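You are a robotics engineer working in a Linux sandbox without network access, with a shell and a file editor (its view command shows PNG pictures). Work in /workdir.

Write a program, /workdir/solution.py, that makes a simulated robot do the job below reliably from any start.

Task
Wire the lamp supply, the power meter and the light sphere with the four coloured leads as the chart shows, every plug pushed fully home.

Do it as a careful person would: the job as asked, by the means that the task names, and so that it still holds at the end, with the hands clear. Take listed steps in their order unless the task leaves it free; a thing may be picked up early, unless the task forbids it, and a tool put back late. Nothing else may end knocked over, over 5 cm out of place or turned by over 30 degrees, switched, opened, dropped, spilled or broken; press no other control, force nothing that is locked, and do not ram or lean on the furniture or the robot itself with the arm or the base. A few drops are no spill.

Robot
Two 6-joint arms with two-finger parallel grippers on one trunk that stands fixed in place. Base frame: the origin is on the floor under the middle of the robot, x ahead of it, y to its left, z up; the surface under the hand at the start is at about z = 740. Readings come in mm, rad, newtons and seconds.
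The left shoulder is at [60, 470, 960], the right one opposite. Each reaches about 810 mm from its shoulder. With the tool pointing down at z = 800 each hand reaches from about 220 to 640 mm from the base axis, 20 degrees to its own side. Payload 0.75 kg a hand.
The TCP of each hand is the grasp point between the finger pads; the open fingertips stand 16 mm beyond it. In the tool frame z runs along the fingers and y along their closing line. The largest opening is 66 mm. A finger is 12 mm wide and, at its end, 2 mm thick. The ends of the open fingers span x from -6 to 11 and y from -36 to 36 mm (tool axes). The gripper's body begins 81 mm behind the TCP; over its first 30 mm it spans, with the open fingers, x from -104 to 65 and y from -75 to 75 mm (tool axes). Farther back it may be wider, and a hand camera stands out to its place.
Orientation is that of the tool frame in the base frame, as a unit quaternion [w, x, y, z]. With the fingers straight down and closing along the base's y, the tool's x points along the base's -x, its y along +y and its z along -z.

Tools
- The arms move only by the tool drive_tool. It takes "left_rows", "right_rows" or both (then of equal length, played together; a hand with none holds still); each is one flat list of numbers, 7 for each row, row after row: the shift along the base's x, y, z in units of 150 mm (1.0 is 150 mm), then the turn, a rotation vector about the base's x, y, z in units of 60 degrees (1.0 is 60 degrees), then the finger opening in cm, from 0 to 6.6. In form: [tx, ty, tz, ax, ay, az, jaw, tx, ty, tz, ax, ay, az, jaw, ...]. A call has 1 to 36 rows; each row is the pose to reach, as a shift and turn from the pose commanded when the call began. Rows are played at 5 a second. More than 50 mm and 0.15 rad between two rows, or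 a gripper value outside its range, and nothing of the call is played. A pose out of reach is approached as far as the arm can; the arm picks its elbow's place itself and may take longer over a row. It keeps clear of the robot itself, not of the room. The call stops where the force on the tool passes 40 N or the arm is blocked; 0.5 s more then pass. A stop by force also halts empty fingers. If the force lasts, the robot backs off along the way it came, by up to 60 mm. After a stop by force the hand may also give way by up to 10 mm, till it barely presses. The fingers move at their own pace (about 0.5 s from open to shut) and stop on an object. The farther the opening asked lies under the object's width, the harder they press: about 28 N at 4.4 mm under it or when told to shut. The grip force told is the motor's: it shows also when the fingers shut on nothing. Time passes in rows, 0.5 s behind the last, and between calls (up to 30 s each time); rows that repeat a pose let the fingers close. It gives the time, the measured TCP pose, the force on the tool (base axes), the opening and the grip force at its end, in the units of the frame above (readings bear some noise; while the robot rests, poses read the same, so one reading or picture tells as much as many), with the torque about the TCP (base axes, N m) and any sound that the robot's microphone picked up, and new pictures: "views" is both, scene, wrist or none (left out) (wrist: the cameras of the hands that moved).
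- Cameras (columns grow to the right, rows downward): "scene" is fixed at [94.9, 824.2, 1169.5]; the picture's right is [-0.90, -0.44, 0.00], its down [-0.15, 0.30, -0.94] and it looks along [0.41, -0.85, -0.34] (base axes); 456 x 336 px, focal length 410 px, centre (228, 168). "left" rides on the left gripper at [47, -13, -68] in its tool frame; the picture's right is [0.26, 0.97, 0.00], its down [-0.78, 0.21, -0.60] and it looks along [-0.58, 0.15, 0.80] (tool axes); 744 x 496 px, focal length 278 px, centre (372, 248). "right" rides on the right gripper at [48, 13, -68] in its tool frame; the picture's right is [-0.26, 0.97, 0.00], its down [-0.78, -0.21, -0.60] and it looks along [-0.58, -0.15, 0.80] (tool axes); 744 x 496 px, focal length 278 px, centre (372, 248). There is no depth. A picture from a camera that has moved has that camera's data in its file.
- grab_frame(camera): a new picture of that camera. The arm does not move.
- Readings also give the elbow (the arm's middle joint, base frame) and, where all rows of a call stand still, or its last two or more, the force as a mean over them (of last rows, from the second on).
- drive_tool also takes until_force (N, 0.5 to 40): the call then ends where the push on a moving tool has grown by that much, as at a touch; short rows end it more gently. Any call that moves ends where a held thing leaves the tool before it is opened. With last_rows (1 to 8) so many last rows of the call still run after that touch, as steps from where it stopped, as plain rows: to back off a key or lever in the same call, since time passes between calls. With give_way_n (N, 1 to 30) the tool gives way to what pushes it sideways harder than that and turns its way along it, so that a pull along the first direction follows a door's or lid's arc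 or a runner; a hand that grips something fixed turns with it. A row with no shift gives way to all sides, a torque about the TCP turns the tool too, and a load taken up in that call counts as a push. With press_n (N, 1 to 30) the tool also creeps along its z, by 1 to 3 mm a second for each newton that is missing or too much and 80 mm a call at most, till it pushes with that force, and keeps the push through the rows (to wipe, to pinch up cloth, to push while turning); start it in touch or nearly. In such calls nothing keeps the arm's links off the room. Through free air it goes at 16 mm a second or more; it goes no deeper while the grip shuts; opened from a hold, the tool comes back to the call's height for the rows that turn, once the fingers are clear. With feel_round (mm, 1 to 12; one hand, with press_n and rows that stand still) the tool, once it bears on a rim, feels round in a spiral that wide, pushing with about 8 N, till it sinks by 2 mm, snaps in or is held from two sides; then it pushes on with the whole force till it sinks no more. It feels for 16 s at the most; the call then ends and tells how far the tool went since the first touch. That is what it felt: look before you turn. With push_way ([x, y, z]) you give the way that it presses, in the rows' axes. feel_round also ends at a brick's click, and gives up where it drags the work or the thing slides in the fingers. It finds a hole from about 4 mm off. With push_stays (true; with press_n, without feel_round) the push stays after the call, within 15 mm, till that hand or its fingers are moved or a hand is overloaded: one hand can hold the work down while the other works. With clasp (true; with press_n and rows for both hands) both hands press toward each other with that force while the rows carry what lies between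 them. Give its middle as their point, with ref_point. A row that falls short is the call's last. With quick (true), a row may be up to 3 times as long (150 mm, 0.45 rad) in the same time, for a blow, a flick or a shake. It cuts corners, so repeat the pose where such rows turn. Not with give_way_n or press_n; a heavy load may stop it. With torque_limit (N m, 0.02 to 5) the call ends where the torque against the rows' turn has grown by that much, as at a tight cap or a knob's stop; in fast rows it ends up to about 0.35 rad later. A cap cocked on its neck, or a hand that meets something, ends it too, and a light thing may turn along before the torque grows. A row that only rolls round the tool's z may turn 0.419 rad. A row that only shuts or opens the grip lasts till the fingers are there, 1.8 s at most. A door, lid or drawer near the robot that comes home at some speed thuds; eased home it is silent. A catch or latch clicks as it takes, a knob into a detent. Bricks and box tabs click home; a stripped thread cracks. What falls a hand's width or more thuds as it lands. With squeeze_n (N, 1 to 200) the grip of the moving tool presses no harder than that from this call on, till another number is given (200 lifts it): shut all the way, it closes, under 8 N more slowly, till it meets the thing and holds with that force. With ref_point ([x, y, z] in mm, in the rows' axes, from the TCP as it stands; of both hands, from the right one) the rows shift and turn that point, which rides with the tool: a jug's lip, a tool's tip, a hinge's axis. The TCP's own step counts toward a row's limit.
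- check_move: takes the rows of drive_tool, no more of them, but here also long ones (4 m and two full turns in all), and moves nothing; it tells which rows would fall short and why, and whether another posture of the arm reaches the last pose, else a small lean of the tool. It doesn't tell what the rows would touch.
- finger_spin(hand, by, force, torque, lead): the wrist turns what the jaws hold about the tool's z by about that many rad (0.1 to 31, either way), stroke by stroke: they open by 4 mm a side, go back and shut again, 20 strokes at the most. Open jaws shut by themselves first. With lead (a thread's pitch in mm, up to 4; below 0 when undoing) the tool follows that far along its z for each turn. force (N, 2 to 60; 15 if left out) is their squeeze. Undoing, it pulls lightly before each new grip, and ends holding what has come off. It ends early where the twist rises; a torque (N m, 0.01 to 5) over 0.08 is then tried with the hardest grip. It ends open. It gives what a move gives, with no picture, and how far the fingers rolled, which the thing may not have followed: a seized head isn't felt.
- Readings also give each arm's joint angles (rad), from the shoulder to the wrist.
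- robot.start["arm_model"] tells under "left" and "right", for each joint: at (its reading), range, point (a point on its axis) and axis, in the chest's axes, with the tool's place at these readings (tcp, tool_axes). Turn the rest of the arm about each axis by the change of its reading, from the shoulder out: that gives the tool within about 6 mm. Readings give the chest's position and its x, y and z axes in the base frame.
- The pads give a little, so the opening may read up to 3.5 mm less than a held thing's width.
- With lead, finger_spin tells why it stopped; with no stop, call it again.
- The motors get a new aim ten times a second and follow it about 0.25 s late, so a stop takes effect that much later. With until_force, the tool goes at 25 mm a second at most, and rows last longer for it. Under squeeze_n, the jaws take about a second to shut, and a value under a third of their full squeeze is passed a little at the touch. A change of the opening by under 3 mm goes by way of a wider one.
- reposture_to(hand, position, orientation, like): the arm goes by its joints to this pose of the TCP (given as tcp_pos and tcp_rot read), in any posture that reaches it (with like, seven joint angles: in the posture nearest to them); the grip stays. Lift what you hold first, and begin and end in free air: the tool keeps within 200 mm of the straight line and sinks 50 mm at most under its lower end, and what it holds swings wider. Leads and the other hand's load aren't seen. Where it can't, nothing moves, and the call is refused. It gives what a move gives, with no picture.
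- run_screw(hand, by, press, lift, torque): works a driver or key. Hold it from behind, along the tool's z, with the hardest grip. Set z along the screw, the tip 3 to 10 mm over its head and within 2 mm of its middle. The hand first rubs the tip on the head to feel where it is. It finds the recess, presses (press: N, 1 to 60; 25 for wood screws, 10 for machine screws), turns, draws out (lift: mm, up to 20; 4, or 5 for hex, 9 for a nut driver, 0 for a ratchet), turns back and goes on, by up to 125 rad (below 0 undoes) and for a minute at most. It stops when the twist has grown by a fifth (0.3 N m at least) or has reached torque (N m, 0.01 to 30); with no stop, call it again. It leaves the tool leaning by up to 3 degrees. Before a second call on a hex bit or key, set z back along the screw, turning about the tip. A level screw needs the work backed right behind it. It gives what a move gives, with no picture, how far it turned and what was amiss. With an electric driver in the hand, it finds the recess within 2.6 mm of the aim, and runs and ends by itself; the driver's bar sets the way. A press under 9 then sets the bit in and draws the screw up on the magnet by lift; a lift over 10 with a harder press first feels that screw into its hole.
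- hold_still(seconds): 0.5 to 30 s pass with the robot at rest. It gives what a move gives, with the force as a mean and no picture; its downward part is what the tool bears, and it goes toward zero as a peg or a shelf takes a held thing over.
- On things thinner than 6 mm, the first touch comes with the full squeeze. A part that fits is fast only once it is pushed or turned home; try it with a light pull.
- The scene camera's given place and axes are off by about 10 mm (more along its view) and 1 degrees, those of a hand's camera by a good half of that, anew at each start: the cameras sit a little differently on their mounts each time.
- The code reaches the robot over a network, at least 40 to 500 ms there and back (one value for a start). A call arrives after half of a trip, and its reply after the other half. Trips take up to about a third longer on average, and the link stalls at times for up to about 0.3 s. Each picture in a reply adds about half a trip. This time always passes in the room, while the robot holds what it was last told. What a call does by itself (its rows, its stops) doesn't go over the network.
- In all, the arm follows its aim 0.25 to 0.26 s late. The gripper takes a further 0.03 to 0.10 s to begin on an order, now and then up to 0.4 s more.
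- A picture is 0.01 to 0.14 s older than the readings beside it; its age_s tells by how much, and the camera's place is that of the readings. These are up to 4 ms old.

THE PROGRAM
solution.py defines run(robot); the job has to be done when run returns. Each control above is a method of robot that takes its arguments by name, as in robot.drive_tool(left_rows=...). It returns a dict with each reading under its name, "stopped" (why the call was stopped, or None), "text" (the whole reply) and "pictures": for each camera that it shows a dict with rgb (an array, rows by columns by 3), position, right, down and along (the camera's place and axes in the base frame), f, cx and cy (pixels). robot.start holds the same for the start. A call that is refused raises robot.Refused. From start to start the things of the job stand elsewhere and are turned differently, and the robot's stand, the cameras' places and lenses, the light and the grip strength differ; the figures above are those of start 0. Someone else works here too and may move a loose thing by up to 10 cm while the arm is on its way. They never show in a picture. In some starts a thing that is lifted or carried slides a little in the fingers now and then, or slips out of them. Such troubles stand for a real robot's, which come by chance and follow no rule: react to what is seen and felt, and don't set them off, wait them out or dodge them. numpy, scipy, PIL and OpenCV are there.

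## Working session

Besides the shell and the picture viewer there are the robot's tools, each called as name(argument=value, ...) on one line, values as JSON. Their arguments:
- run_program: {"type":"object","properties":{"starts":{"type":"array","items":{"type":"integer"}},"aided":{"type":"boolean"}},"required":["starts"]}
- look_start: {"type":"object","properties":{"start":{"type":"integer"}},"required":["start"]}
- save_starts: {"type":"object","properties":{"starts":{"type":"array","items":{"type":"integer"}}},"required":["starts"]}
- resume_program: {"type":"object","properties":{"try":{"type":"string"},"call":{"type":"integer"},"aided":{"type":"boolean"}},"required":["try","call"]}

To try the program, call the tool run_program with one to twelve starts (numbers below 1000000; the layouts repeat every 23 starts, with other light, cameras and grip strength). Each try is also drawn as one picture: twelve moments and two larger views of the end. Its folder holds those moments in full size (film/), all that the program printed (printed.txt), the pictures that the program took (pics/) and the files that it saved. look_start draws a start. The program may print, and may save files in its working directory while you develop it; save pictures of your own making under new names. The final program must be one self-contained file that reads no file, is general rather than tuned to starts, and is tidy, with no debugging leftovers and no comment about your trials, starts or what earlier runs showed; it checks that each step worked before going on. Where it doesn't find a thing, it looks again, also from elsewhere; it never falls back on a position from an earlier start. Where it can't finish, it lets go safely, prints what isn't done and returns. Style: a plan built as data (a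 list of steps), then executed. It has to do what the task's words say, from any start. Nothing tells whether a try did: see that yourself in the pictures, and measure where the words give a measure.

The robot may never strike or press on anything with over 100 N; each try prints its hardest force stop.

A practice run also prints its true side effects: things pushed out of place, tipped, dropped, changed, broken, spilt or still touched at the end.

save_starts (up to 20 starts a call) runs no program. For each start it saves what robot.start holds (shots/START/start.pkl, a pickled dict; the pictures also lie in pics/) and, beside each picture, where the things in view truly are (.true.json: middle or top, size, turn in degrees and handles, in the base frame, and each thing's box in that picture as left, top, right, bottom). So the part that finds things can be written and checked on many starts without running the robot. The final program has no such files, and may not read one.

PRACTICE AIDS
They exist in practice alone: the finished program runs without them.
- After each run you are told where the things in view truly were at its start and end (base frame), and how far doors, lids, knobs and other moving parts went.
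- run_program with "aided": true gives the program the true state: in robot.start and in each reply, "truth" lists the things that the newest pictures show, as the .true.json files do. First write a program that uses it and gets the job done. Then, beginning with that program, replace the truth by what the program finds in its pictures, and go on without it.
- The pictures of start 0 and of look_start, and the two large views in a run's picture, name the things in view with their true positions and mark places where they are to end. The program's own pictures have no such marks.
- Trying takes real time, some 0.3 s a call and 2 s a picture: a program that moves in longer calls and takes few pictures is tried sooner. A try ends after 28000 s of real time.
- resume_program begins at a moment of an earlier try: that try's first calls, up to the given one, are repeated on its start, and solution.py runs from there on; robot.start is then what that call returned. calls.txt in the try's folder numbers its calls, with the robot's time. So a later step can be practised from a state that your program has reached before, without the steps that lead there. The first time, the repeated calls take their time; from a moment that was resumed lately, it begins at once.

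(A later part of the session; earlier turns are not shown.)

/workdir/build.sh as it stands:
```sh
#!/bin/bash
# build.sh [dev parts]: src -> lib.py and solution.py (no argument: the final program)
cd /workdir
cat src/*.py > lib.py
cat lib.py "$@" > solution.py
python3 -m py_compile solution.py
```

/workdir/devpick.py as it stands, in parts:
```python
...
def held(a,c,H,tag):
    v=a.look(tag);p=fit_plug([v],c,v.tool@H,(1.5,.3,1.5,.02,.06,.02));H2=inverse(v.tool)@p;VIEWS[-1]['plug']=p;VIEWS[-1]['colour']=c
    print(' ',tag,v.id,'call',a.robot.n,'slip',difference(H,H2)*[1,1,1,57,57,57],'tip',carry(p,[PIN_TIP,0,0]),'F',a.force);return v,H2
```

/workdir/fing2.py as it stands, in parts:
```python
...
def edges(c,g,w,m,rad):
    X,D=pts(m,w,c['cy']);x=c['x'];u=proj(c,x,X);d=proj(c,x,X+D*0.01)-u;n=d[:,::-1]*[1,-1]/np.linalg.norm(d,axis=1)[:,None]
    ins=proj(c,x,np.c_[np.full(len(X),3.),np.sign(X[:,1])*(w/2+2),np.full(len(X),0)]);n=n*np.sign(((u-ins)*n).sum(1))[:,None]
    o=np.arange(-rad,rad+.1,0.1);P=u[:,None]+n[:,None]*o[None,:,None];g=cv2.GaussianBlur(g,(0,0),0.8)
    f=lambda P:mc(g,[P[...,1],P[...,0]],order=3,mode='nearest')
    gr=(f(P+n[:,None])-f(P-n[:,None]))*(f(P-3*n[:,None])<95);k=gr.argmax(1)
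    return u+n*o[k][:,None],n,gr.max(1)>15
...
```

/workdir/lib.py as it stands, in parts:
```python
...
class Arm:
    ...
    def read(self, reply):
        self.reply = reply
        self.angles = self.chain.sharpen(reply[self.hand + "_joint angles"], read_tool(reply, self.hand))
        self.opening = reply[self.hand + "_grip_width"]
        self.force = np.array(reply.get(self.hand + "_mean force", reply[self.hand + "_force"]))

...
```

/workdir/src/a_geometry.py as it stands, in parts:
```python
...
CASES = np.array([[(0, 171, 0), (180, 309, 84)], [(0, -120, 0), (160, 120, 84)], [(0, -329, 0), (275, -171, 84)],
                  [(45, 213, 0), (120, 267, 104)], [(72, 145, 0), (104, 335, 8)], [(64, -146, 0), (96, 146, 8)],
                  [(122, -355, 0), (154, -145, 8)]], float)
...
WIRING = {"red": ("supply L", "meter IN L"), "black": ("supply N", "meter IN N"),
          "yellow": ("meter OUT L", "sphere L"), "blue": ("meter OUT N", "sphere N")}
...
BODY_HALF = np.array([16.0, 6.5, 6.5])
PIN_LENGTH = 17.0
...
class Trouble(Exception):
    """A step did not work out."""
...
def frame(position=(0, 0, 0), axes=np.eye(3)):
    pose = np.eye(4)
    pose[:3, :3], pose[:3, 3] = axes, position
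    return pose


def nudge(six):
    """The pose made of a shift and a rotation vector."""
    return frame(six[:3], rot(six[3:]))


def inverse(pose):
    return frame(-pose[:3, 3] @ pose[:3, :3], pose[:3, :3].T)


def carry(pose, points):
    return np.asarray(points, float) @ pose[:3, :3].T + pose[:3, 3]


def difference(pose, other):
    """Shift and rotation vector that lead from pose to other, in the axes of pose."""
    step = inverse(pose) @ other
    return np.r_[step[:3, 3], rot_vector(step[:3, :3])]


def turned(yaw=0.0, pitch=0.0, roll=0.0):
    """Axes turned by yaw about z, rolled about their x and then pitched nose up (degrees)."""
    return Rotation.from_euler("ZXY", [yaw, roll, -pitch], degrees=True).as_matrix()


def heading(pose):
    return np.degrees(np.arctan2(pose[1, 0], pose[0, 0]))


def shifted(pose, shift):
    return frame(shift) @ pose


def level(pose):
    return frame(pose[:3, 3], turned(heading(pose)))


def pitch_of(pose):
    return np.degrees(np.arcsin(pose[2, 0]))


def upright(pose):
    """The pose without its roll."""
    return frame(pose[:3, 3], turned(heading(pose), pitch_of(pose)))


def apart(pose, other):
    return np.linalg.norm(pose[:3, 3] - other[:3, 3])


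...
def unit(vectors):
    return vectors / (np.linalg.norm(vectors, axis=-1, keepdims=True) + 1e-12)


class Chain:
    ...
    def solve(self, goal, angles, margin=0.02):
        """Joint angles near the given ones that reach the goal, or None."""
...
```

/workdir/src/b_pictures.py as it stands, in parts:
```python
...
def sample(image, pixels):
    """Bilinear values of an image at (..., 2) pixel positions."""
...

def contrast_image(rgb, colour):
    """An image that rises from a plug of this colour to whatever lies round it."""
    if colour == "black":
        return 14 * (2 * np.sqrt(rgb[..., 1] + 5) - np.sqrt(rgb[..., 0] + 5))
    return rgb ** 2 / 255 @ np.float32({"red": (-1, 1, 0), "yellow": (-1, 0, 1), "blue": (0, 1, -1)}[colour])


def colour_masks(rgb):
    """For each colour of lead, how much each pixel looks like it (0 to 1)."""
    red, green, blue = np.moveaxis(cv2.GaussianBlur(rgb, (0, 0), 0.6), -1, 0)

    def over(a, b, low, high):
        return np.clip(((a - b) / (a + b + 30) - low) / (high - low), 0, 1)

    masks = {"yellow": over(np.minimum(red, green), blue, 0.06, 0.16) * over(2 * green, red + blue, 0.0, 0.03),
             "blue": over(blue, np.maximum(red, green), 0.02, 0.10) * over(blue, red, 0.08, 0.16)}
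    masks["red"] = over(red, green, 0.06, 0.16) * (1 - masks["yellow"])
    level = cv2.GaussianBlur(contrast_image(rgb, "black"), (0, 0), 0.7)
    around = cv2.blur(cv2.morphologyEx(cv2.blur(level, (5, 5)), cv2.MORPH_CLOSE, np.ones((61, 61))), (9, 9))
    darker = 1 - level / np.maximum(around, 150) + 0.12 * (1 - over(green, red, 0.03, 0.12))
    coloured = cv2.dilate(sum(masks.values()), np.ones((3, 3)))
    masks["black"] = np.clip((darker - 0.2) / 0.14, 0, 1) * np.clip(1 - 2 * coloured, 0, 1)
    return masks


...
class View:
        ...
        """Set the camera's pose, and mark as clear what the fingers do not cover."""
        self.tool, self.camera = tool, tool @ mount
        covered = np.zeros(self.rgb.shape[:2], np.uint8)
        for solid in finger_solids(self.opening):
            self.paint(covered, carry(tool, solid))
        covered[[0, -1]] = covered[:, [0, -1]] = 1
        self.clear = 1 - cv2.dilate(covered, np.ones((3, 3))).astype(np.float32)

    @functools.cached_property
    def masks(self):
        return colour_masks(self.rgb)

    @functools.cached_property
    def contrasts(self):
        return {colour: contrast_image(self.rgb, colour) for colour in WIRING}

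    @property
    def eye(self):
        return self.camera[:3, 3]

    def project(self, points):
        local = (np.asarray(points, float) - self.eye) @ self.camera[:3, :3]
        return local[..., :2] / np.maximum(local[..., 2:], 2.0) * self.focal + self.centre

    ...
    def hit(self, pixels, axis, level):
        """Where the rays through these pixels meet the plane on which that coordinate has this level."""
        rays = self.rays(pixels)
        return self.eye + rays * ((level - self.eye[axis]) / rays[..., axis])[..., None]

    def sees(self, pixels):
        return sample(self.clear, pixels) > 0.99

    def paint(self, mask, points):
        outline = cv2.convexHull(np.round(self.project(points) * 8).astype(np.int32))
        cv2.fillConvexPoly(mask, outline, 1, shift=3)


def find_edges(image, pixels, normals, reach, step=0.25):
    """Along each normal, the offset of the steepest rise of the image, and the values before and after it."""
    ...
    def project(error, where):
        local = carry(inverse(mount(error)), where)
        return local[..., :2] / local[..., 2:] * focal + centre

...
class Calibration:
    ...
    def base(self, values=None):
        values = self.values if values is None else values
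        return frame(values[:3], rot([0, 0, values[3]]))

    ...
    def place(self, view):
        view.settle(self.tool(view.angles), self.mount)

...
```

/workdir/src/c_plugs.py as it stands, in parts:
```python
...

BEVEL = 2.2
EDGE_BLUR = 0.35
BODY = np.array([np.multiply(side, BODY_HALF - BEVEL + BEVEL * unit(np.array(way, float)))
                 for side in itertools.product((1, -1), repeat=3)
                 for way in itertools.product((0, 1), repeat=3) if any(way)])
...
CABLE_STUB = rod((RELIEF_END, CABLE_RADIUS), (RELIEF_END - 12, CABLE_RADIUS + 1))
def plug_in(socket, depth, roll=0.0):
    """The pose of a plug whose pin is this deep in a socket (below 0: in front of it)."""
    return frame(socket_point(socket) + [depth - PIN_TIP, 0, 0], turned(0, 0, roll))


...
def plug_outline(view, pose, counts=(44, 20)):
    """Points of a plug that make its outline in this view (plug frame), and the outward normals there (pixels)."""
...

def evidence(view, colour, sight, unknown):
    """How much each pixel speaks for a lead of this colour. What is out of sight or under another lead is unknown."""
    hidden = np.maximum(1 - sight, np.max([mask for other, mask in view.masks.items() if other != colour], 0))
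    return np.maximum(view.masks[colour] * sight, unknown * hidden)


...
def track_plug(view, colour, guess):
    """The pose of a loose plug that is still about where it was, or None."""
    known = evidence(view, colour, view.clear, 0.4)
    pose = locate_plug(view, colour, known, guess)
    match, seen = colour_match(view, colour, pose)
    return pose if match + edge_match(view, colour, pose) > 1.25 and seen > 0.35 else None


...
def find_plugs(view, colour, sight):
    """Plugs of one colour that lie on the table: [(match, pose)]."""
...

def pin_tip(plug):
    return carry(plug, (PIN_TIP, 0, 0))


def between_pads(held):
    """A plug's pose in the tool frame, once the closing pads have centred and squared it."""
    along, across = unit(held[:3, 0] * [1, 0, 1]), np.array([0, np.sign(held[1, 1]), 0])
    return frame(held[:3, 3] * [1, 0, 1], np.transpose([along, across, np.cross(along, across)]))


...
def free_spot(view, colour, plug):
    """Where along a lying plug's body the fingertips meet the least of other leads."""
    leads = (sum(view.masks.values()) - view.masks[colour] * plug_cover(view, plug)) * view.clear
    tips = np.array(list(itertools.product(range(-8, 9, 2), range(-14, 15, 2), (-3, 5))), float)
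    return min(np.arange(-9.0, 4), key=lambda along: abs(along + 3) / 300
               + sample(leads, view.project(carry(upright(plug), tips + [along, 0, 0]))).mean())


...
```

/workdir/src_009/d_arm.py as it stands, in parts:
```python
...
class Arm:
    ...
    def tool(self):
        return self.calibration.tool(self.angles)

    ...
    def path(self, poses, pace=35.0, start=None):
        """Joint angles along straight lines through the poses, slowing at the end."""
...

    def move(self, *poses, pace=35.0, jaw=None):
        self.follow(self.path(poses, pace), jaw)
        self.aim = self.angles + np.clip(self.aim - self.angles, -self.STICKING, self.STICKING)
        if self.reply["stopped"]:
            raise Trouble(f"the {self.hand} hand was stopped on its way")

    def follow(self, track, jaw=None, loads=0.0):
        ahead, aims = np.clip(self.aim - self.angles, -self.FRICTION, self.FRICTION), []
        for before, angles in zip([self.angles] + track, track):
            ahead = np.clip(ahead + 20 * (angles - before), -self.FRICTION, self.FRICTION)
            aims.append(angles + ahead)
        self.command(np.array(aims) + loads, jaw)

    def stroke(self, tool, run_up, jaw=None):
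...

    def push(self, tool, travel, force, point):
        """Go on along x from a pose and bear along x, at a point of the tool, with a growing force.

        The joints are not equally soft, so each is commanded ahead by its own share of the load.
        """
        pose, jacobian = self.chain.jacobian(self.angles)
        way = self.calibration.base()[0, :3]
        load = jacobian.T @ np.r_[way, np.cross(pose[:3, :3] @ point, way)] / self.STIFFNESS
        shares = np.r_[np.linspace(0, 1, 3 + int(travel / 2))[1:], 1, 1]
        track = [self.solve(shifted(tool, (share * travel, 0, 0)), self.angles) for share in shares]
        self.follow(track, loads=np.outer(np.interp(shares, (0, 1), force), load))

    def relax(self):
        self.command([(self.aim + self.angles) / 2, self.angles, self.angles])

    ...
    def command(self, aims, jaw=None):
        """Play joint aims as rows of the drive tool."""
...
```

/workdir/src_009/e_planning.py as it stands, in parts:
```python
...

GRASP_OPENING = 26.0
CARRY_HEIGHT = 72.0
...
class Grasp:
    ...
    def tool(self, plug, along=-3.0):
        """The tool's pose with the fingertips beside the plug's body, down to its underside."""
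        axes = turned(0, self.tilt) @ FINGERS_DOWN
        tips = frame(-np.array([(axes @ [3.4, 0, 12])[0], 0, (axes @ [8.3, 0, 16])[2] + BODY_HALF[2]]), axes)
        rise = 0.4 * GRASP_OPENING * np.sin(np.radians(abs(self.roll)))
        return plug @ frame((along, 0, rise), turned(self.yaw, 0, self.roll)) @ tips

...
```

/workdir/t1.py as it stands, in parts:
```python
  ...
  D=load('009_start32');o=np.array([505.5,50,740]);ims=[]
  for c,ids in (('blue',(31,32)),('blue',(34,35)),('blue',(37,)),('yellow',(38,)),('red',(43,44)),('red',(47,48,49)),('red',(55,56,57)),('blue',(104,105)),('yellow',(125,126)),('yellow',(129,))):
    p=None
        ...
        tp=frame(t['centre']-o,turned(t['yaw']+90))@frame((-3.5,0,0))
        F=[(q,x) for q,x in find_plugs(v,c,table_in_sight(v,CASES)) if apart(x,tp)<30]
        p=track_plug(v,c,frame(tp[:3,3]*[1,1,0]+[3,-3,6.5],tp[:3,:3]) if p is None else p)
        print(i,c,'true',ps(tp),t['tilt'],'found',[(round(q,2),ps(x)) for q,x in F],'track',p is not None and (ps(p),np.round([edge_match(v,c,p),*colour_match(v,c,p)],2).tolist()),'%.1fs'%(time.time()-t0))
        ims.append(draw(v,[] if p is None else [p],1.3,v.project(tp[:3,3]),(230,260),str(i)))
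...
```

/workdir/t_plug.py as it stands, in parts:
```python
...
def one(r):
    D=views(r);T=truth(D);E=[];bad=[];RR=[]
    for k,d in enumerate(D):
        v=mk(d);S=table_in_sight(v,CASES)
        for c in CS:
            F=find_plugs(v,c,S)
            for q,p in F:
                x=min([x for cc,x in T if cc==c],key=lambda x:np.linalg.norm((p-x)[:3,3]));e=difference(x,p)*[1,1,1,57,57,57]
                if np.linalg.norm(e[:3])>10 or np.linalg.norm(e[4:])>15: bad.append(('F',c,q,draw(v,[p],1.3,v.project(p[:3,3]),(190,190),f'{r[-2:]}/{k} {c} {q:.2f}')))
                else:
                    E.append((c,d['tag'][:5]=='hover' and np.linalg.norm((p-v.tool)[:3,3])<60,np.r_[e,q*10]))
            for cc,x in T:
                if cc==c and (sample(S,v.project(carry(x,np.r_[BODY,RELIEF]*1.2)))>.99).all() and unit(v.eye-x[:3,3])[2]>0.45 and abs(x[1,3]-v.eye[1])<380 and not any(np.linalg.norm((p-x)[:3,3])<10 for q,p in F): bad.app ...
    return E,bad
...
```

View /workdir/tmp/m.png

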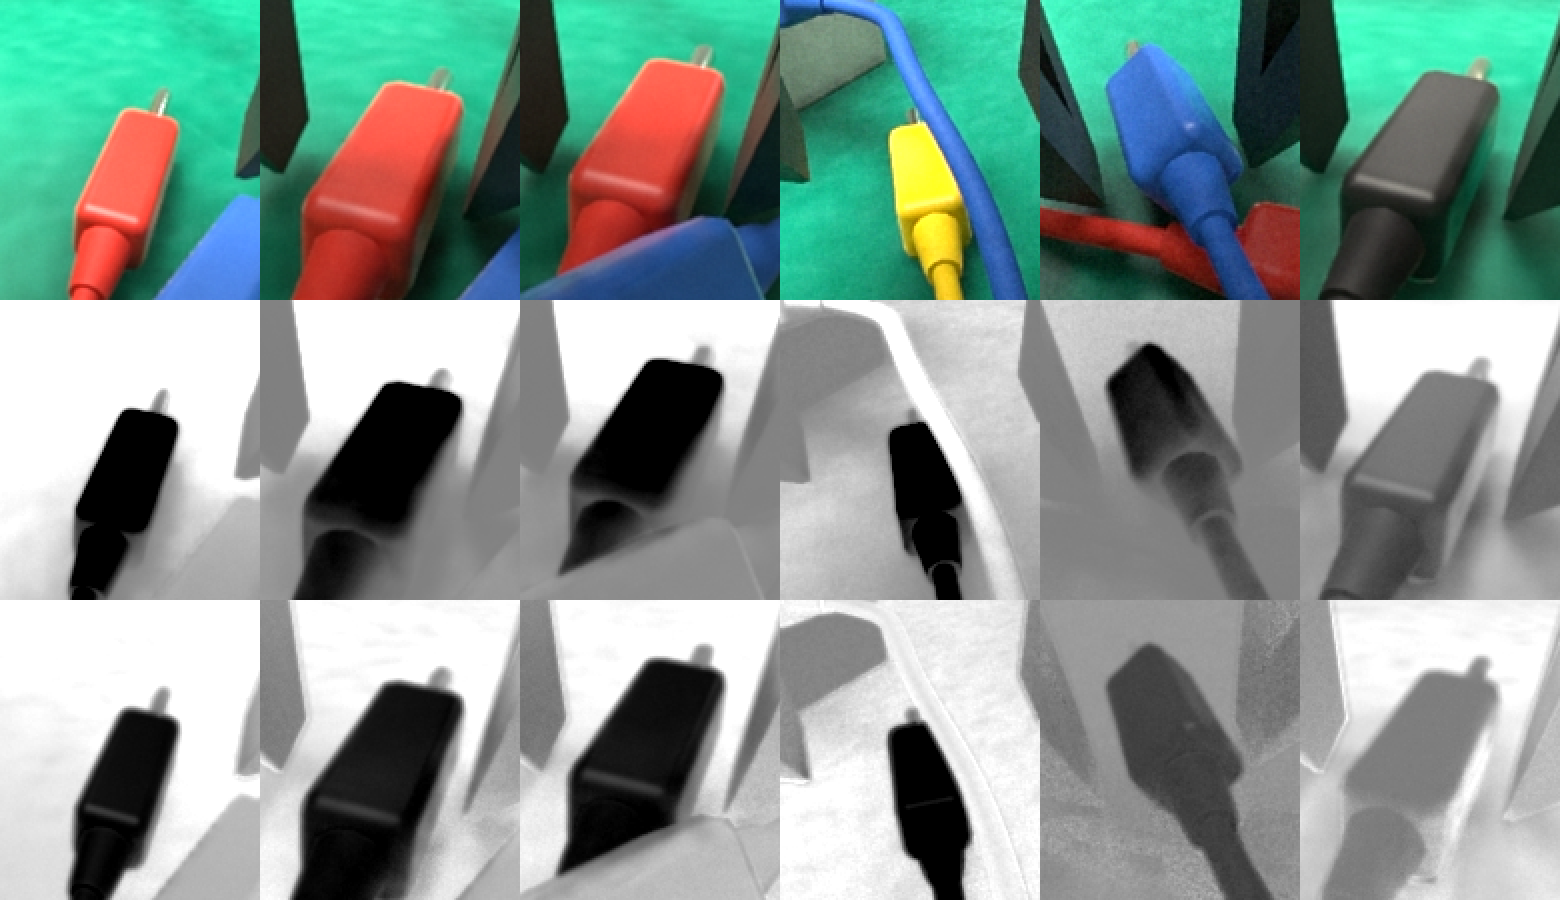

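```bash
cd /workdir && python3 - <<'E'
p='src/b_pictures.py';s=open(p).read()
s=s.replace('''    @functools.cached_property
    def contrasts(self):
        return {colour: contrast_image(self.rgb, colour) for colour in WIRING}

''','')
a=s.index('def contrast_image');b=s.index('def colour_masks')
s=s[:a]+'''def contrast_image(rgb, colour, exact=True):
    """An image that rises from a plug of this colour to whatever lies round it: with exact edges, or free of shade."""
    if colour == "black":
        return 14 * (2 * np.sqrt(rgb[..., 1] + 5) - np.sqrt(rgb[..., 0] + 5))
    weights = np.float32({"red": (-1, 1, 0), "yellow": (-1, 0, 1), "blue": (0, 1, -1)}[colour])
    return rgb ** 2 / 255 @ weights if exact else 125 * (rgb @ weights) / (rgb @ np.abs(weights) + 30)


'''+s[b:]
open(p,'w').write(s)
q='src/c_plugs.py';t=open(q).read()
a=t.index('def evidence(');b=t.index('def pin_tip(')
t=t[:a]+'''class PlugSearch:
    """Lays the shape of a plug of one colour on a picture."""

    def __init__(self, view, colour, sight, unknown, exact):
        self.view, self.mask = view, view.masks[colour]
        self.contrast = contrast_image(view.rgb, colour, exact)
        self.other_leads = np.max([mask for other, mask in view.masks.items() if other != colour], 0)
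        self.evidence = np.maximum(self.mask * sight, unknown * np.maximum(1 - sight, self.other_leads))

    def outline(self, pose):
        points, normals = plug_outline(self.view, pose)
        scale = self.view.focal / np.linalg.norm(pose[:3, 3] - self.view.eye)
        return points, self.view.project(carry(pose, points)), normals, scale

    def in_sight(self, pixels, normals):
        """Which points of an outline are hidden neither by a finger nor by another lead."""
        return (self.view.sees(pixels + 2 * normals) & self.view.sees(pixels - normals)
                & (sample(self.other_leads, pixels - 2 * normals) < 0.5))

    def colour_at(self, points):
        return sample(self.evidence, self.view.project(points))

    def filled(self, pose):
        """How much a plug's back shows its colour."""
        return self.colour_at(carry(pose, [(x, y, 3) for x in range(-24, 13, 3) for y in (-2, 2)])).mean()

    def colour_match(self, pose):
        """The share of the outline in sight that has the colour inside and not outside, and the share in sight."""
        _, pixels, normals, scale = self.outline(pose)
        gap = max(2.2, 1.5 * scale) * normals
        seen = self.in_sight(pixels, gap / 2)
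        fits = sample(self.mask, pixels - gap) - sample(self.mask, pixels + gap) > 0.35
        return (fits & seen).sum() / max(seen.sum(), 1), seen.mean()

    def edge_match(self, pose):
        """The share of the outline in sight that lies on an edge of the picture."""
        _, pixels, normals, _ = self.outline(pose)
        offset, before, after = find_edges(self.contrast, pixels, normals, 3)
        seen = self.in_sight(pixels, normals)
        return (seen & (np.abs(offset + EDGE_BLUR) < 1.2) & (after - before > 10)).sum() / max(seen.sum(), 12)

    def slide(self, pose, steps):
        """Of the given small steps from a pose, the one that best lays the outline round the colour."""
        points, _, normals, scale = self.outline(pose)
        pixels = self.view.project(np.einsum("nij,kj->nki", pose[:3] @ steps, np.c_[points, np.ones(len(points))]))
        gaps = [gap * max(1.2, scale) * normals for gap in (1, 2.2)]
        contrast = sum(sample(self.evidence, pixels - gap) - sample(self.evidence, pixels + gap) for gap in gaps)
        return pose @ steps[contrast.mean(1).argmax()]

    def fit(self, pose, spread):
        """Lay the outline on the picture's edges. The spread is how far the plug may leave the given pose."""
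        error = np.zeros(6)
        for reach in (2.0, 1.2, 1.0):
            points, pixels, normals, scale = self.outline(pose @ nudge(error))
            offset, before, after = find_edges(self.contrast, pixels, normals, max(reach * scale, 1.5))
            good = self.in_sight(pixels + normals * offset[:, None], normals) & (after - before > 10)
            weight = good / 0.7 / np.sqrt(1 + (offset / max(0.4 * reach * scale, 0.7)) ** 4)
            slopes = [((self.view.project(carry(pose @ nudge(error + step), points)) - pixels) * normals).sum(1) / 1e-4
                      for step in np.eye(6) * 1e-4]
            rows = np.vstack([np.diag(1 / np.array(spread)), np.transpose(slopes) * weight[:, None]])
            error += np.linalg.lstsq(rows, np.r_[-error / spread, (offset + EDGE_BLUR) * weight], rcond=None)[0]
        return pose @ nudge(error)


class LooseSearch(PlugSearch):
    """Finds plugs that lie on the table or across another lead."""
    # How a plug may rest: the height of its middle, and its pitch.
    RESTS = [(6.5, 0), (9, -8), (10, 10), (12, -14), (14, 0), (15, 20), (18, -26), (21, 0), (21, 32)]
    STEPS = np.array([frame((x, y, 0), turned(yaw)) for x in range(-14, 15, 2) for y in range(-4, 5)
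                      for yaw in range(-12, 13, 4)])
    SPREAD = (6, 6, 1.0, 0.15, 0.04, 0.3)
    TRIALS = np.array([frame(axes=turned(yaw)) @ frame((x, y, 0)) for yaw in range(0, 360, 10)
                       for x in range(-12, 13, 3) for y in (-4, -2, 0, 2, 4)])
    INSIDE = [*itertools.product((-13, -6, 0, 6, 10, 13), (-4.5, 4.5)), *itertools.product(range(-45, -17, 4), [0])]
    OUTSIDE = [*itertools.product(range(-12, 13, 8), (-11, 11)), *itertools.product((19, 23), (-5, 5)),
               *itertools.product((-20, -25), (-8, 8)), *itertools.product((36, 40, 44), [0])]

    def __init__(self, view, colour, sight):
        super().__init__(view, colour, sight, unknown=0.3, exact=False)

    def locate(self, guess):
        """The pose of the plug near a guess. Only from nearby can it be told how the plug rests."""
        starts = [guess]
        if np.linalg.norm(guess[:3, 3] - self.view.eye) < 190:
            middle = self.view.project(guess[:3, 3])
            starts += [frame(self.view.hit(middle, 2, height), turned(heading(guess), pitch) @ turned(roll=roll))
                       for roll in (0, -30, 30) for height, pitch in self.RESTS]
        best = (-np.inf, guess)
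        for start in starts:
            pose = self.fit(self.slide(start, self.STEPS), self.SPREAD)
            match, seen = self.colour_match(pose)
            raised = max(0, abs(pose[2, 3] - BODY_HALF[2]) - 1.5) + max(0, abs(pitch_of(pose)) - 3) / 3
            score = (match + self.edge_match(pose)) / 2 - 0.3 * (1 - seen) - min(raised / 40, 0.08)
            best = max(best, (score, pose), key=lambda entry: entry[0])
            if best[0] > 0.9:
                break
        return best[1]

    def track(self, guess):
        """The pose of a plug that is still about where it was, or None."""
        pose = self.locate(guess)
        match, seen = self.colour_match(pose)
        return pose if match + self.edge_match(pose) > 1.25 and seen > 0.4 else None

    def cable_share(self, pose, side):
        """How much cable leaves the plug's rear (side -1) or lies before its pin (side 1)."""
        fan = [[(side * x, slope * (x - 27), 0) for x in range(36, 52, 3)] for slope in np.linspace(-0.5, 0.5, 11)]
        return self.colour_at(carry(level(pose), fan)).mean(1).max()

    def thick_spots(self):
        """Places on the table where the colour is wider than a cable."""
        across = np.arange(-400.0, 400) + self.view.eye[1]
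        grid = np.stack(np.meshgrid(np.arange(-380.0, 120), across, [BODY_HALF[2]], indexing="ij"), -1)[:, :, 0]
        flat = (self.colour_at(grid) > 0.5).astype(np.uint8)
        depth = cv2.GaussianBlur(cv2.distanceTransform(flat, cv2.DIST_L2, 5), (0, 0), 2.5)
        peaks = (depth == cv2.dilate(depth, np.ones((15, 15)))) & (depth > 3.8) & (depth < 18)
        return [spot for spot in grid[peaks] if unit(self.view.eye - spot)[2] > 0.35 and abs(spot[1]) < 600]

    def find_all(self):
        """[(trust, pose)] of the plugs in the picture, no two of them in one place."""
        inside, outside = (np.einsum("nij,kj->nki", self.TRIALS[:, :3], [(x, y, 0, 1) for x, y in points])
                           for points in (self.INSIDE, self.OUTSIDE))
        found, kept = [], []
        for spot in self.thick_spots():
            around = np.minimum(*(self.colour_at(spot + outside + [0, 0, z]) for z in (-5, 5)))
            scores = self.colour_at(spot + inside).mean(1) - around.mean(1)
            backward = self.TRIALS[:, :3, 0] @ self.TRIALS[scores.argmax(), :3, 0] < 0
            for best in (scores.argmax(), (scores * backward).argmax()):
                if scores[best] > max(0.55, scores.max() - 0.2):
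                    pose = self.locate(shifted(self.TRIALS[best], spot))
                    found.append((self.trust(pose), pose))
        for trust, pose in sorted(found, key=lambda entry: -entry[0]):
            if trust and all(np.linalg.norm(difference(other, pose)[:3] * [0.5, 1.2, 0.5]) > 14 for _, other in kept):
                kept.append((trust, pose))
        return kept

    def trust(self, pose):
        match, seen = self.colour_match(pose)
        tail = self.cable_share(pose, -1) - self.cable_share(pose, 1)
        whole = seen > 0.7 and self.view.sees(self.view.project(carry(pose, np.r_[BODY, CABLE_STUB]))).all()
        return match * (0.8 + 0.2 * tail) * (1 if whole and tail > 0 else 0.6) * (match > 0.55 and seen > 0.55)


def table_in_sight(view, boxes):
    """1 where neither a finger nor one of the boxes hides the table."""
    covered = np.zeros(view.clear.shape, np.uint8)
    for low, high in boxes:
        corners = np.array(list(itertools.product(*np.linspace(low, high, 6).T)))
        corners = corners[(corners - view.eye) @ view.camera[:3, 2] > 10]
        if len(corners):
            view.paint(covered, corners)
    return view.clear * (1 - covered)


HELD_SPREAD = (2, 0.6, 2, 0.02, 0.05, 0.02)
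HELD_STEPS = np.array([frame((x, 0, z), turned(0, pitch)) for x in range(-12, 13, 2) for z in range(-6, 7)
                       for pitch in range(-30, 31, 5)])
SEATED_SPREAD = (3, 2, 1, 0.2, 0.02, 0.02)
SEATED_STEPS = np.array([frame((x, y, 0)) for x in range(-14, 4) for y in range(-3, 4)])


def find_held_plug(view, colour, expected):
    """The pose of the plug between the fingers, also if it has slid; None if it is not there."""
    search = PlugSearch(view, colour, view.clear, unknown=0.5, exact=True)
    poses = [search.fit(pose, HELD_SPREAD) for pose in (expected, search.slide(expected, HELD_STEPS))]
    matches = [search.edge_match(pose) for pose in poses]
    best = int(matches[1] > matches[0] + 0.1)
    return poses[best] if matches[best] > 0.45 and search.filled(poses[best]) > 0.55 else None


def find_seated_plug(view, colour, socket):
    """The pose of the plug of this colour in a socket; None if there is none."""
    search = PlugSearch(view, colour, view.clear, unknown=0.5, exact=True)
    pose = max((search.fit(search.slide(plug_in(socket, PIN_LENGTH, roll), SEATED_STEPS), SEATED_SPREAD)
                for roll in (-30, 0, 30)), key=search.edge_match)
    sure = search.edge_match(pose) > 0.6 and search.filled(pose) > 0.6
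    return pose if sure and 4 < pin_tip(pose)[0] < PIN_LENGTH + 2.5 else None


'''+t[b:]
open(q,'w').write(t)
s=open('t_plug.py').read();s=s.replace('find_plugs(v,c,S)','LooseSearch(v,c,S).find_all()');open('t_plug.py','w').write(s)
s=open('t1.py').read();s=s.replace('find_plugs(v,c,table_in_sight(v,CASES))','LooseSearch(v,c,table_in_sight(v,CASES)).find_all()').replace('p=track_plug(v,c,','L=LooseSearch(v,c,v.clear);p=L.track(').replace('edge_match(v,c,p)','L.edge_match(p)').replace('colour_match(v,c,p)','L.colour_match(p)').replace("('blue',(104,105))","('black',(61,62)),('black',(69,70,71))").replace('round(q,2)','round(float(q),2)').replace("('blue',(34,35)),","");open('t1.py','w').write(s)
E
./build.sh devhead.py; python3 t1.py; python3 t_plug.py; python3 show.py tmp/m3.png 1 1 tmp/m2.png
```

```text
31 blue true (-129,25,10.0 y88 u-0 r0) 81 found [(1.0, '(-127,30,8.3 y84 u-2 r-34)')] track ('(-127,30,7.6 y84 u-1 r-37)', [0.83, 1.0, 1.0]) 0.4s
32 blue true (-130,25,12.0 y89 u-0 r0) 84 found [(0.6, '(-129,24,14.5 y85 u-7 r-32)')] track ('(-128,25,13.8 y85 u-5 r-33)', [0.97, 1.0, 0.9]) 0.7s
37 blue true (-138,17,17.0 y91 u-0 r0) 91 found [(1.0, '(-137,15,19.2 y93 u0 r28)')] track ('(-137,15,19.4 y93 u1 r27)', [0.88, 1.0, 1.0]) 1.4s
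38 yellow true (-60,-292,6.0 y-55 u-0 r0) 90 found [] track ('(-61,-290,8.5 y-55 u-1 r-0)', [0.9, 0.97, 0.71]) 0.4s
43 red true (-125,-15,6.0 y-43 u-0 r0) 90 found [(1.0, '(-124,-14,7.8 y-43 u1 r-5)')] track ('(-124,-14,8.0 y-43 u0 r-4)', [0.94, 0.94, 0.74]) 0.8s
44 red true (-115,-11,6.0 y-48 u-0 r0) 90 found [(0.49, '(-114,-13,11.5 y-41 u-18 r-8)')] track False 0.8s
47 red true (-115,-11,7.0 y-47 u-0 r0) 91 found [(0.88, '(-114,-11,8.2 y-48 u1 r-5)')] track ('(-113,-11,7.6 y-48 u0 r-3)', [0.83, 1.0, 0.8]) 0.7s
48 red true (-115,-11,7.0 y-47 u-0 r0) 91 found [(0.79, '(-114,-11,7.4 y-48 u2 r-1)')] track ('(-109,-14,6.2 y-48 u-1 r9)', [0.6, 0.95, 0.98]) 1.9s
49 red true (-115,-11,7.0 y-47 u-0 r0) 91 found [(0.46, '(-114,-11,7.9 y-47 u1 r-1)')] track ('(-114,-11,8.0 y-47 u0 r-1)', [0.97, 0.89, 0.63]) 1.8s
55 red true (-129,12,6.0 y-44 u-0 r0) 90 found [(1.0, '(-129,13,8.3 y-43 u0 r-4)')] track ('(-129,13,8.3 y-43 u-0 r-3)', [0.93, 1.0, 1.0]) 0.1s
56 red true (-129,12,6.0 y-44 u-0 r0) 90 found [(0.94, '(-128,13,7.6 y-42 u-2 r4)')] track ('(-129,13,7.7 y-43 u-1 r-1)', [0.9, 0.98, 1.0]) 0.4s
57 red true (-129,12,6.0 y-44 u-0 r0) 90 found [(0.84, '(-128,13,7.6 y-44 u0 r-1)')] track ('(-129,13,7.7 y-43 u-1 r-1)', [0.98, 0.88, 0.95]) 0.8s
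61 black true (-109,256,6.0 y-28 u-0 r0) 90 found [(0.89, '(-108,256,6.0 y-27 u-0 r7)')] track ('(-108,256,6.1 y-27 u-0 r8)', [0.8, 0.89, 1.0]) 1.7s
62 black true (-109,256,6.0 y-28 u-0 r0) 90 found [(0.89, '(-107,256,5.6 y-26 u-0 r7)')] track ('(-108,255,6.0 y-27 u-0 r6)', [0.62, 0.88, 1.0]) 0.8s
69 black true (-78,297,6.0 y57 u-0 r0) 90 found [(0.98, '(-79,297,5.7 y58 u-0 r6)')] track ('(-79,298,5.2 y58 u0 r2)', [0.78, 0.96, 1.0]) 0.8s
70 black true (-78,297,6.0 y57 u-0 r0) 90 found [(0.41, '(-79,297,6.0 y58 u-1 r1)')] track ('(-79,297,6.1 y58 u-1 r-1)', [0.76, 0.66, 0.86]) 1.5s
71 black true (-78,297,6.0 y57 u-0 r0) 90 found [(0.88, '(-79,297,6.6 y59 u-3 r6)')] track ('(-79,297,6.2 y58 u-2 r3)', [0.66, 0.76, 1.0]) 0.8s
125 yellow true (-65,-274,6.0 y-44 u-0 r0) 90 found [(0.92, '(-65,-273,7.1 y-44 u1 r-5)')] track ('(-65,-273,7.2 y-44 u1 r-5)', [0.91, 0.97, 0.88]) 0.6s
126 yellow true (-65,-274,6.0 y-44 u-0 r0) 90 found [(0.6, '(-65,-272,7.2 y-44 u0 r1)')] track ('(-65,-272,7.3 y-44 u0 r2)', [0.94, 1.0, 0.85]) 0.5s
129 yellow true (-79,-265,6.0 y-36 u-0 r0) 90 found [] track ('(-82,-262,8.7 y-36 u1 r5)', [1.0, 0.91, 0.73]) 0.4s
red False 177 [ 0.3  0.3  1.3  1.4 -1.3  0.7  8.2] [0.9 0.9 0.7 6.7 1.5 1.7 2.1] [4.2 5. ]
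red True 21 [-0.1 -0.2  1.7  0.3  0.4  0.4  7.8] [1.  0.7 0.9 3.5 1.5 0.5 2.1] [4.9 4.9]
   false [0.31, 0.32, 0.33, 0.41, 0.44, 0.45, 0.45, 0.51, 0.73] miss 0
black False 171 [ 0.  -0.   0.7  0.4  0.1  0.8  7.9] [1.4 1.1 0.4 5.  1.1 2.  1.9] [3.  4.3]
black True 22 [ 0.5  0.1  0.3  3.5 -0.2  0.5  6.8] [1.  0.5 0.9 2.4 1.8 0.5 2. ] [4.4 4.4]
   false [0.33, 0.39, 0.41, 0.41, 0.42, 0.43, 0.48, 0.49, 0.5, 0.84] miss 2
yellow False 115 [ 0.   0.8  1.7  2.7 -1.4  0.8  8.2] [ 1.3  1.3  0.7 10.6  1.5  2.1  2.2] [3.2 4.8]
yellow True 18 [-0.5  0.7  2.9  1.8 -0.1  0.2  7.3] [1.1 0.7 1.  2.1 1.8 0.4 2.1] [5.2 5.2]
   false [0.35, 0.38, 0.42, 0.43] miss 1
blue False 179 [ 0.5  0.1  1.  -0.4 -0.9 -0.   8.1] [0.8 0.8 0.5 3.7 1.3 1.7 2.2] [3.7 5. ]
blue True 20 [ 0.6  0.2  1.1 -0.1  0.3  0.   8.2] [0.7 0.7 0.5 1.8 0.7 0.4 2. ] [5.1 5.2]
   false [0.29, 0.3, 0.4, 0.42, 0.47, 0.63] miss 0
65.87453436851501
```

View /workdir/tmp/m2.png

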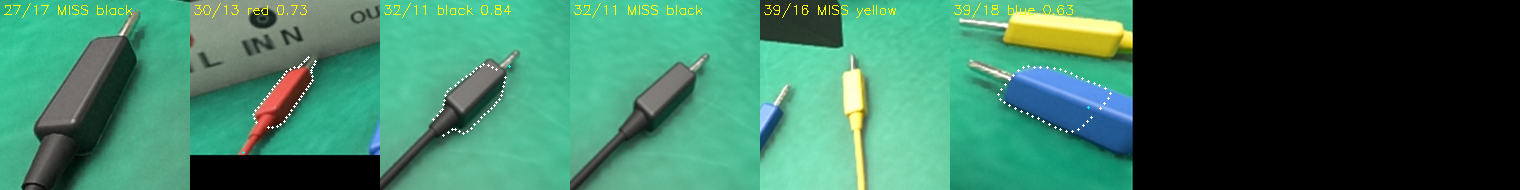

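```bash
cd /workdir && python3 - <<'E'
q='src/c_plugs.py';t=open(q).read()
t=t.replace('''BEVEL = 2.2
EDGE_BLUR = 0.35
''','''BEVEL = 2.2
''')
t=t.replace('''        self.contrast = contrast_image(view.rgb, colour, exact)
''','''        self.contrast = contrast_image(view.rgb, colour, exact)
        self.bleed = 0.35 if exact else {"black": 0.35, "blue": 0.5, "red": 0.65, "yellow": 0.9}[colour]
''').replace('EDGE_BLUR','self.bleed')
t=t.replace('''    poses = [search.fit(pose, HELD_SPREAD) for pose in (expected, search.slide(expected, HELD_STEPS))]
    matches = [search.edge_match(pose) for pose in poses]
    best = int(matches[1] > matches[0] + 0.1)
    return poses[best] if matches[best] > 0.45 and search.filled(poses[best]) > 0.55 else None
''','''    squared = view.tool @ between_pads(inverse(view.tool) @ expected)
    roll = np.interp(view.opening, (12.6, 13.5, 14.6, 15.3, 15.7), (0, 10, 20, 30, 42))
    starts = [squared @ frame(axes=turned(roll=angle)) for angle in {roll, -roll}]
    poses = [search.fit(pose, HELD_SPREAD) for pose in [expected] + [search.slide(s, HELD_STEPS) for s in starts]]
    best = max(poses, key=lambda pose: search.edge_match(pose) + 0.1 * (pose is poses[0]))
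    return best if search.edge_match(best) > 0.5 and search.filled(best) > 0.55 else None
''')
t=t.replace('''    along, across = unit(held[:3, 0] * [1, 0, 1]), np.array([0, np.sign(held[1, 1]), 0])
''','''    along, across = unit(held[:3, 0] * [1, 0, 1]), np.array([0, -np.sign(held[0, 0]), 0])
''')
t=t.replace('''def between_pads(''','''def resting(plug):
    """A loose plug's pose without its roll, and without the scatter of the fit if it lies flat."""
    if plug[2, 3] > BODY_HALF[2] + 3 or abs(pitch_of(plug)) > 6:
        return frame(plug[:3, 3], turned(heading(plug), pitch_of(plug)))
    return shifted(level(plug), (0, 0, 0.6 * (BODY_HALF[2] - plug[2, 3])))


def between_pads(''').replace('upright(plug)','resting(plug)')
open(q,'w').write(t)
p='src/a_geometry.py';s=open(p).read()
a=s.index('def upright');b=s.index('def apart');s=s[:a]+s[b:]
open(p,'w').write(s)

p='src/d_arm.py';s=open(p).read()
a=s.index('    def move(');b=s.index('    def follow(')
s=s[:a]+'''    def move(self, *poses, pace=35.0, jaw=None):
        self.follow(self.path(poses, pace), jaw)
        self.aim = self.angles + np.clip(self.aim - self.angles, -self.STICKING, self.STICKING)

'''+s[b:]
s=s.replace('''    def follow(self, track, jaw=None, loads=0.0):''','''    def follow(self, track, jaw=None):''')
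s=s.replace('''        self.command(np.array(aims) + loads, jaw)
''','''        self.command(aims, jaw)
        if self.reply["stopped"]:
            raise Trouble(f"the {self.hand} hand met something on its way")
''')
a=s.index('    def push(');b=s.index('    def relax(')
s=s[:a]+'''    def push(self, shift, force, point):
        """Go on by a shift, and bear along x with that much more force at a point of the tool.

        The joints are not equally soft, so each is commanded ahead by its own share of the load.
        """
        pose, jacobian = self.chain.jacobian(self.angles)
        way = self.calibration.base()[0, :3]
        load = jacobian.T @ np.r_[way, np.cross(pose[:3, :3] @ point, way)] / self.STIFFNESS
        change = self.solve(shifted(self.tool, shift), self.angles) - self.angles + force * load
        shares = np.r_[np.linspace(0, 1, 3 + int(abs(shift[0]) / 2))[1:], 1, 1]
        self.command(self.aim + np.outer(shares, change))

'''+s[b:]
open(p,'w').write(s)

p='src/e_planning.py';s=open(p).read()
s=s.replace('GRASP_OPENING = 26.0','GRASP_OPENING = 24.0\nTIP_GAP = 1.5')
s=s.replace("beside the plug's body, down to its underside.","beside the plug's body, nearly down to its underside.")
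s=s.replace('rise = 0.4 * GRASP_OPENING * np.sin(np.radians(abs(self.roll)))','rise = max(TIP_GAP, 0.5 * GRASP_OPENING * np.sin(np.radians(abs(self.roll))))')
open(p,'w').write(s)
E
grep -n "aim" src/d_arm.py
```

```text
48:        self.aim = self.angles.copy()
113:        self.aim = self.angles + np.clip(self.aim - self.angles, -self.STICKING, self.STICKING)
116:        ahead, aims = np.clip(self.aim - self.angles, -self.FRICTION, self.FRICTION), []
119:            aims.append(angles + ahead)
120:        self.command(aims, jaw)
139:        self.command(self.aim + np.outer(shares, change))
142:        self.command([(self.aim + self.angles) / 2, self.angles, self.angles])
145:        self.command([self.aim, self.aim], jaw)
147:    def command(self, aims, jaw=None):
148:        """Play joint aims as rows of the drive tool."""
150:        origin = last = self.chain.forward(self.aim)
152:        for count, aim in enumerate(np.clip(aims, *(self.chain.limits + [0.01, -0.01]).T), 1):
153:            goal = self.chain.forward(aim)
160:            last, self.aim = goal, aim
161:            if len(rows) >= 7 * 30 or count == len(aims):
164:                    self.aim = self.angles.copy()
```

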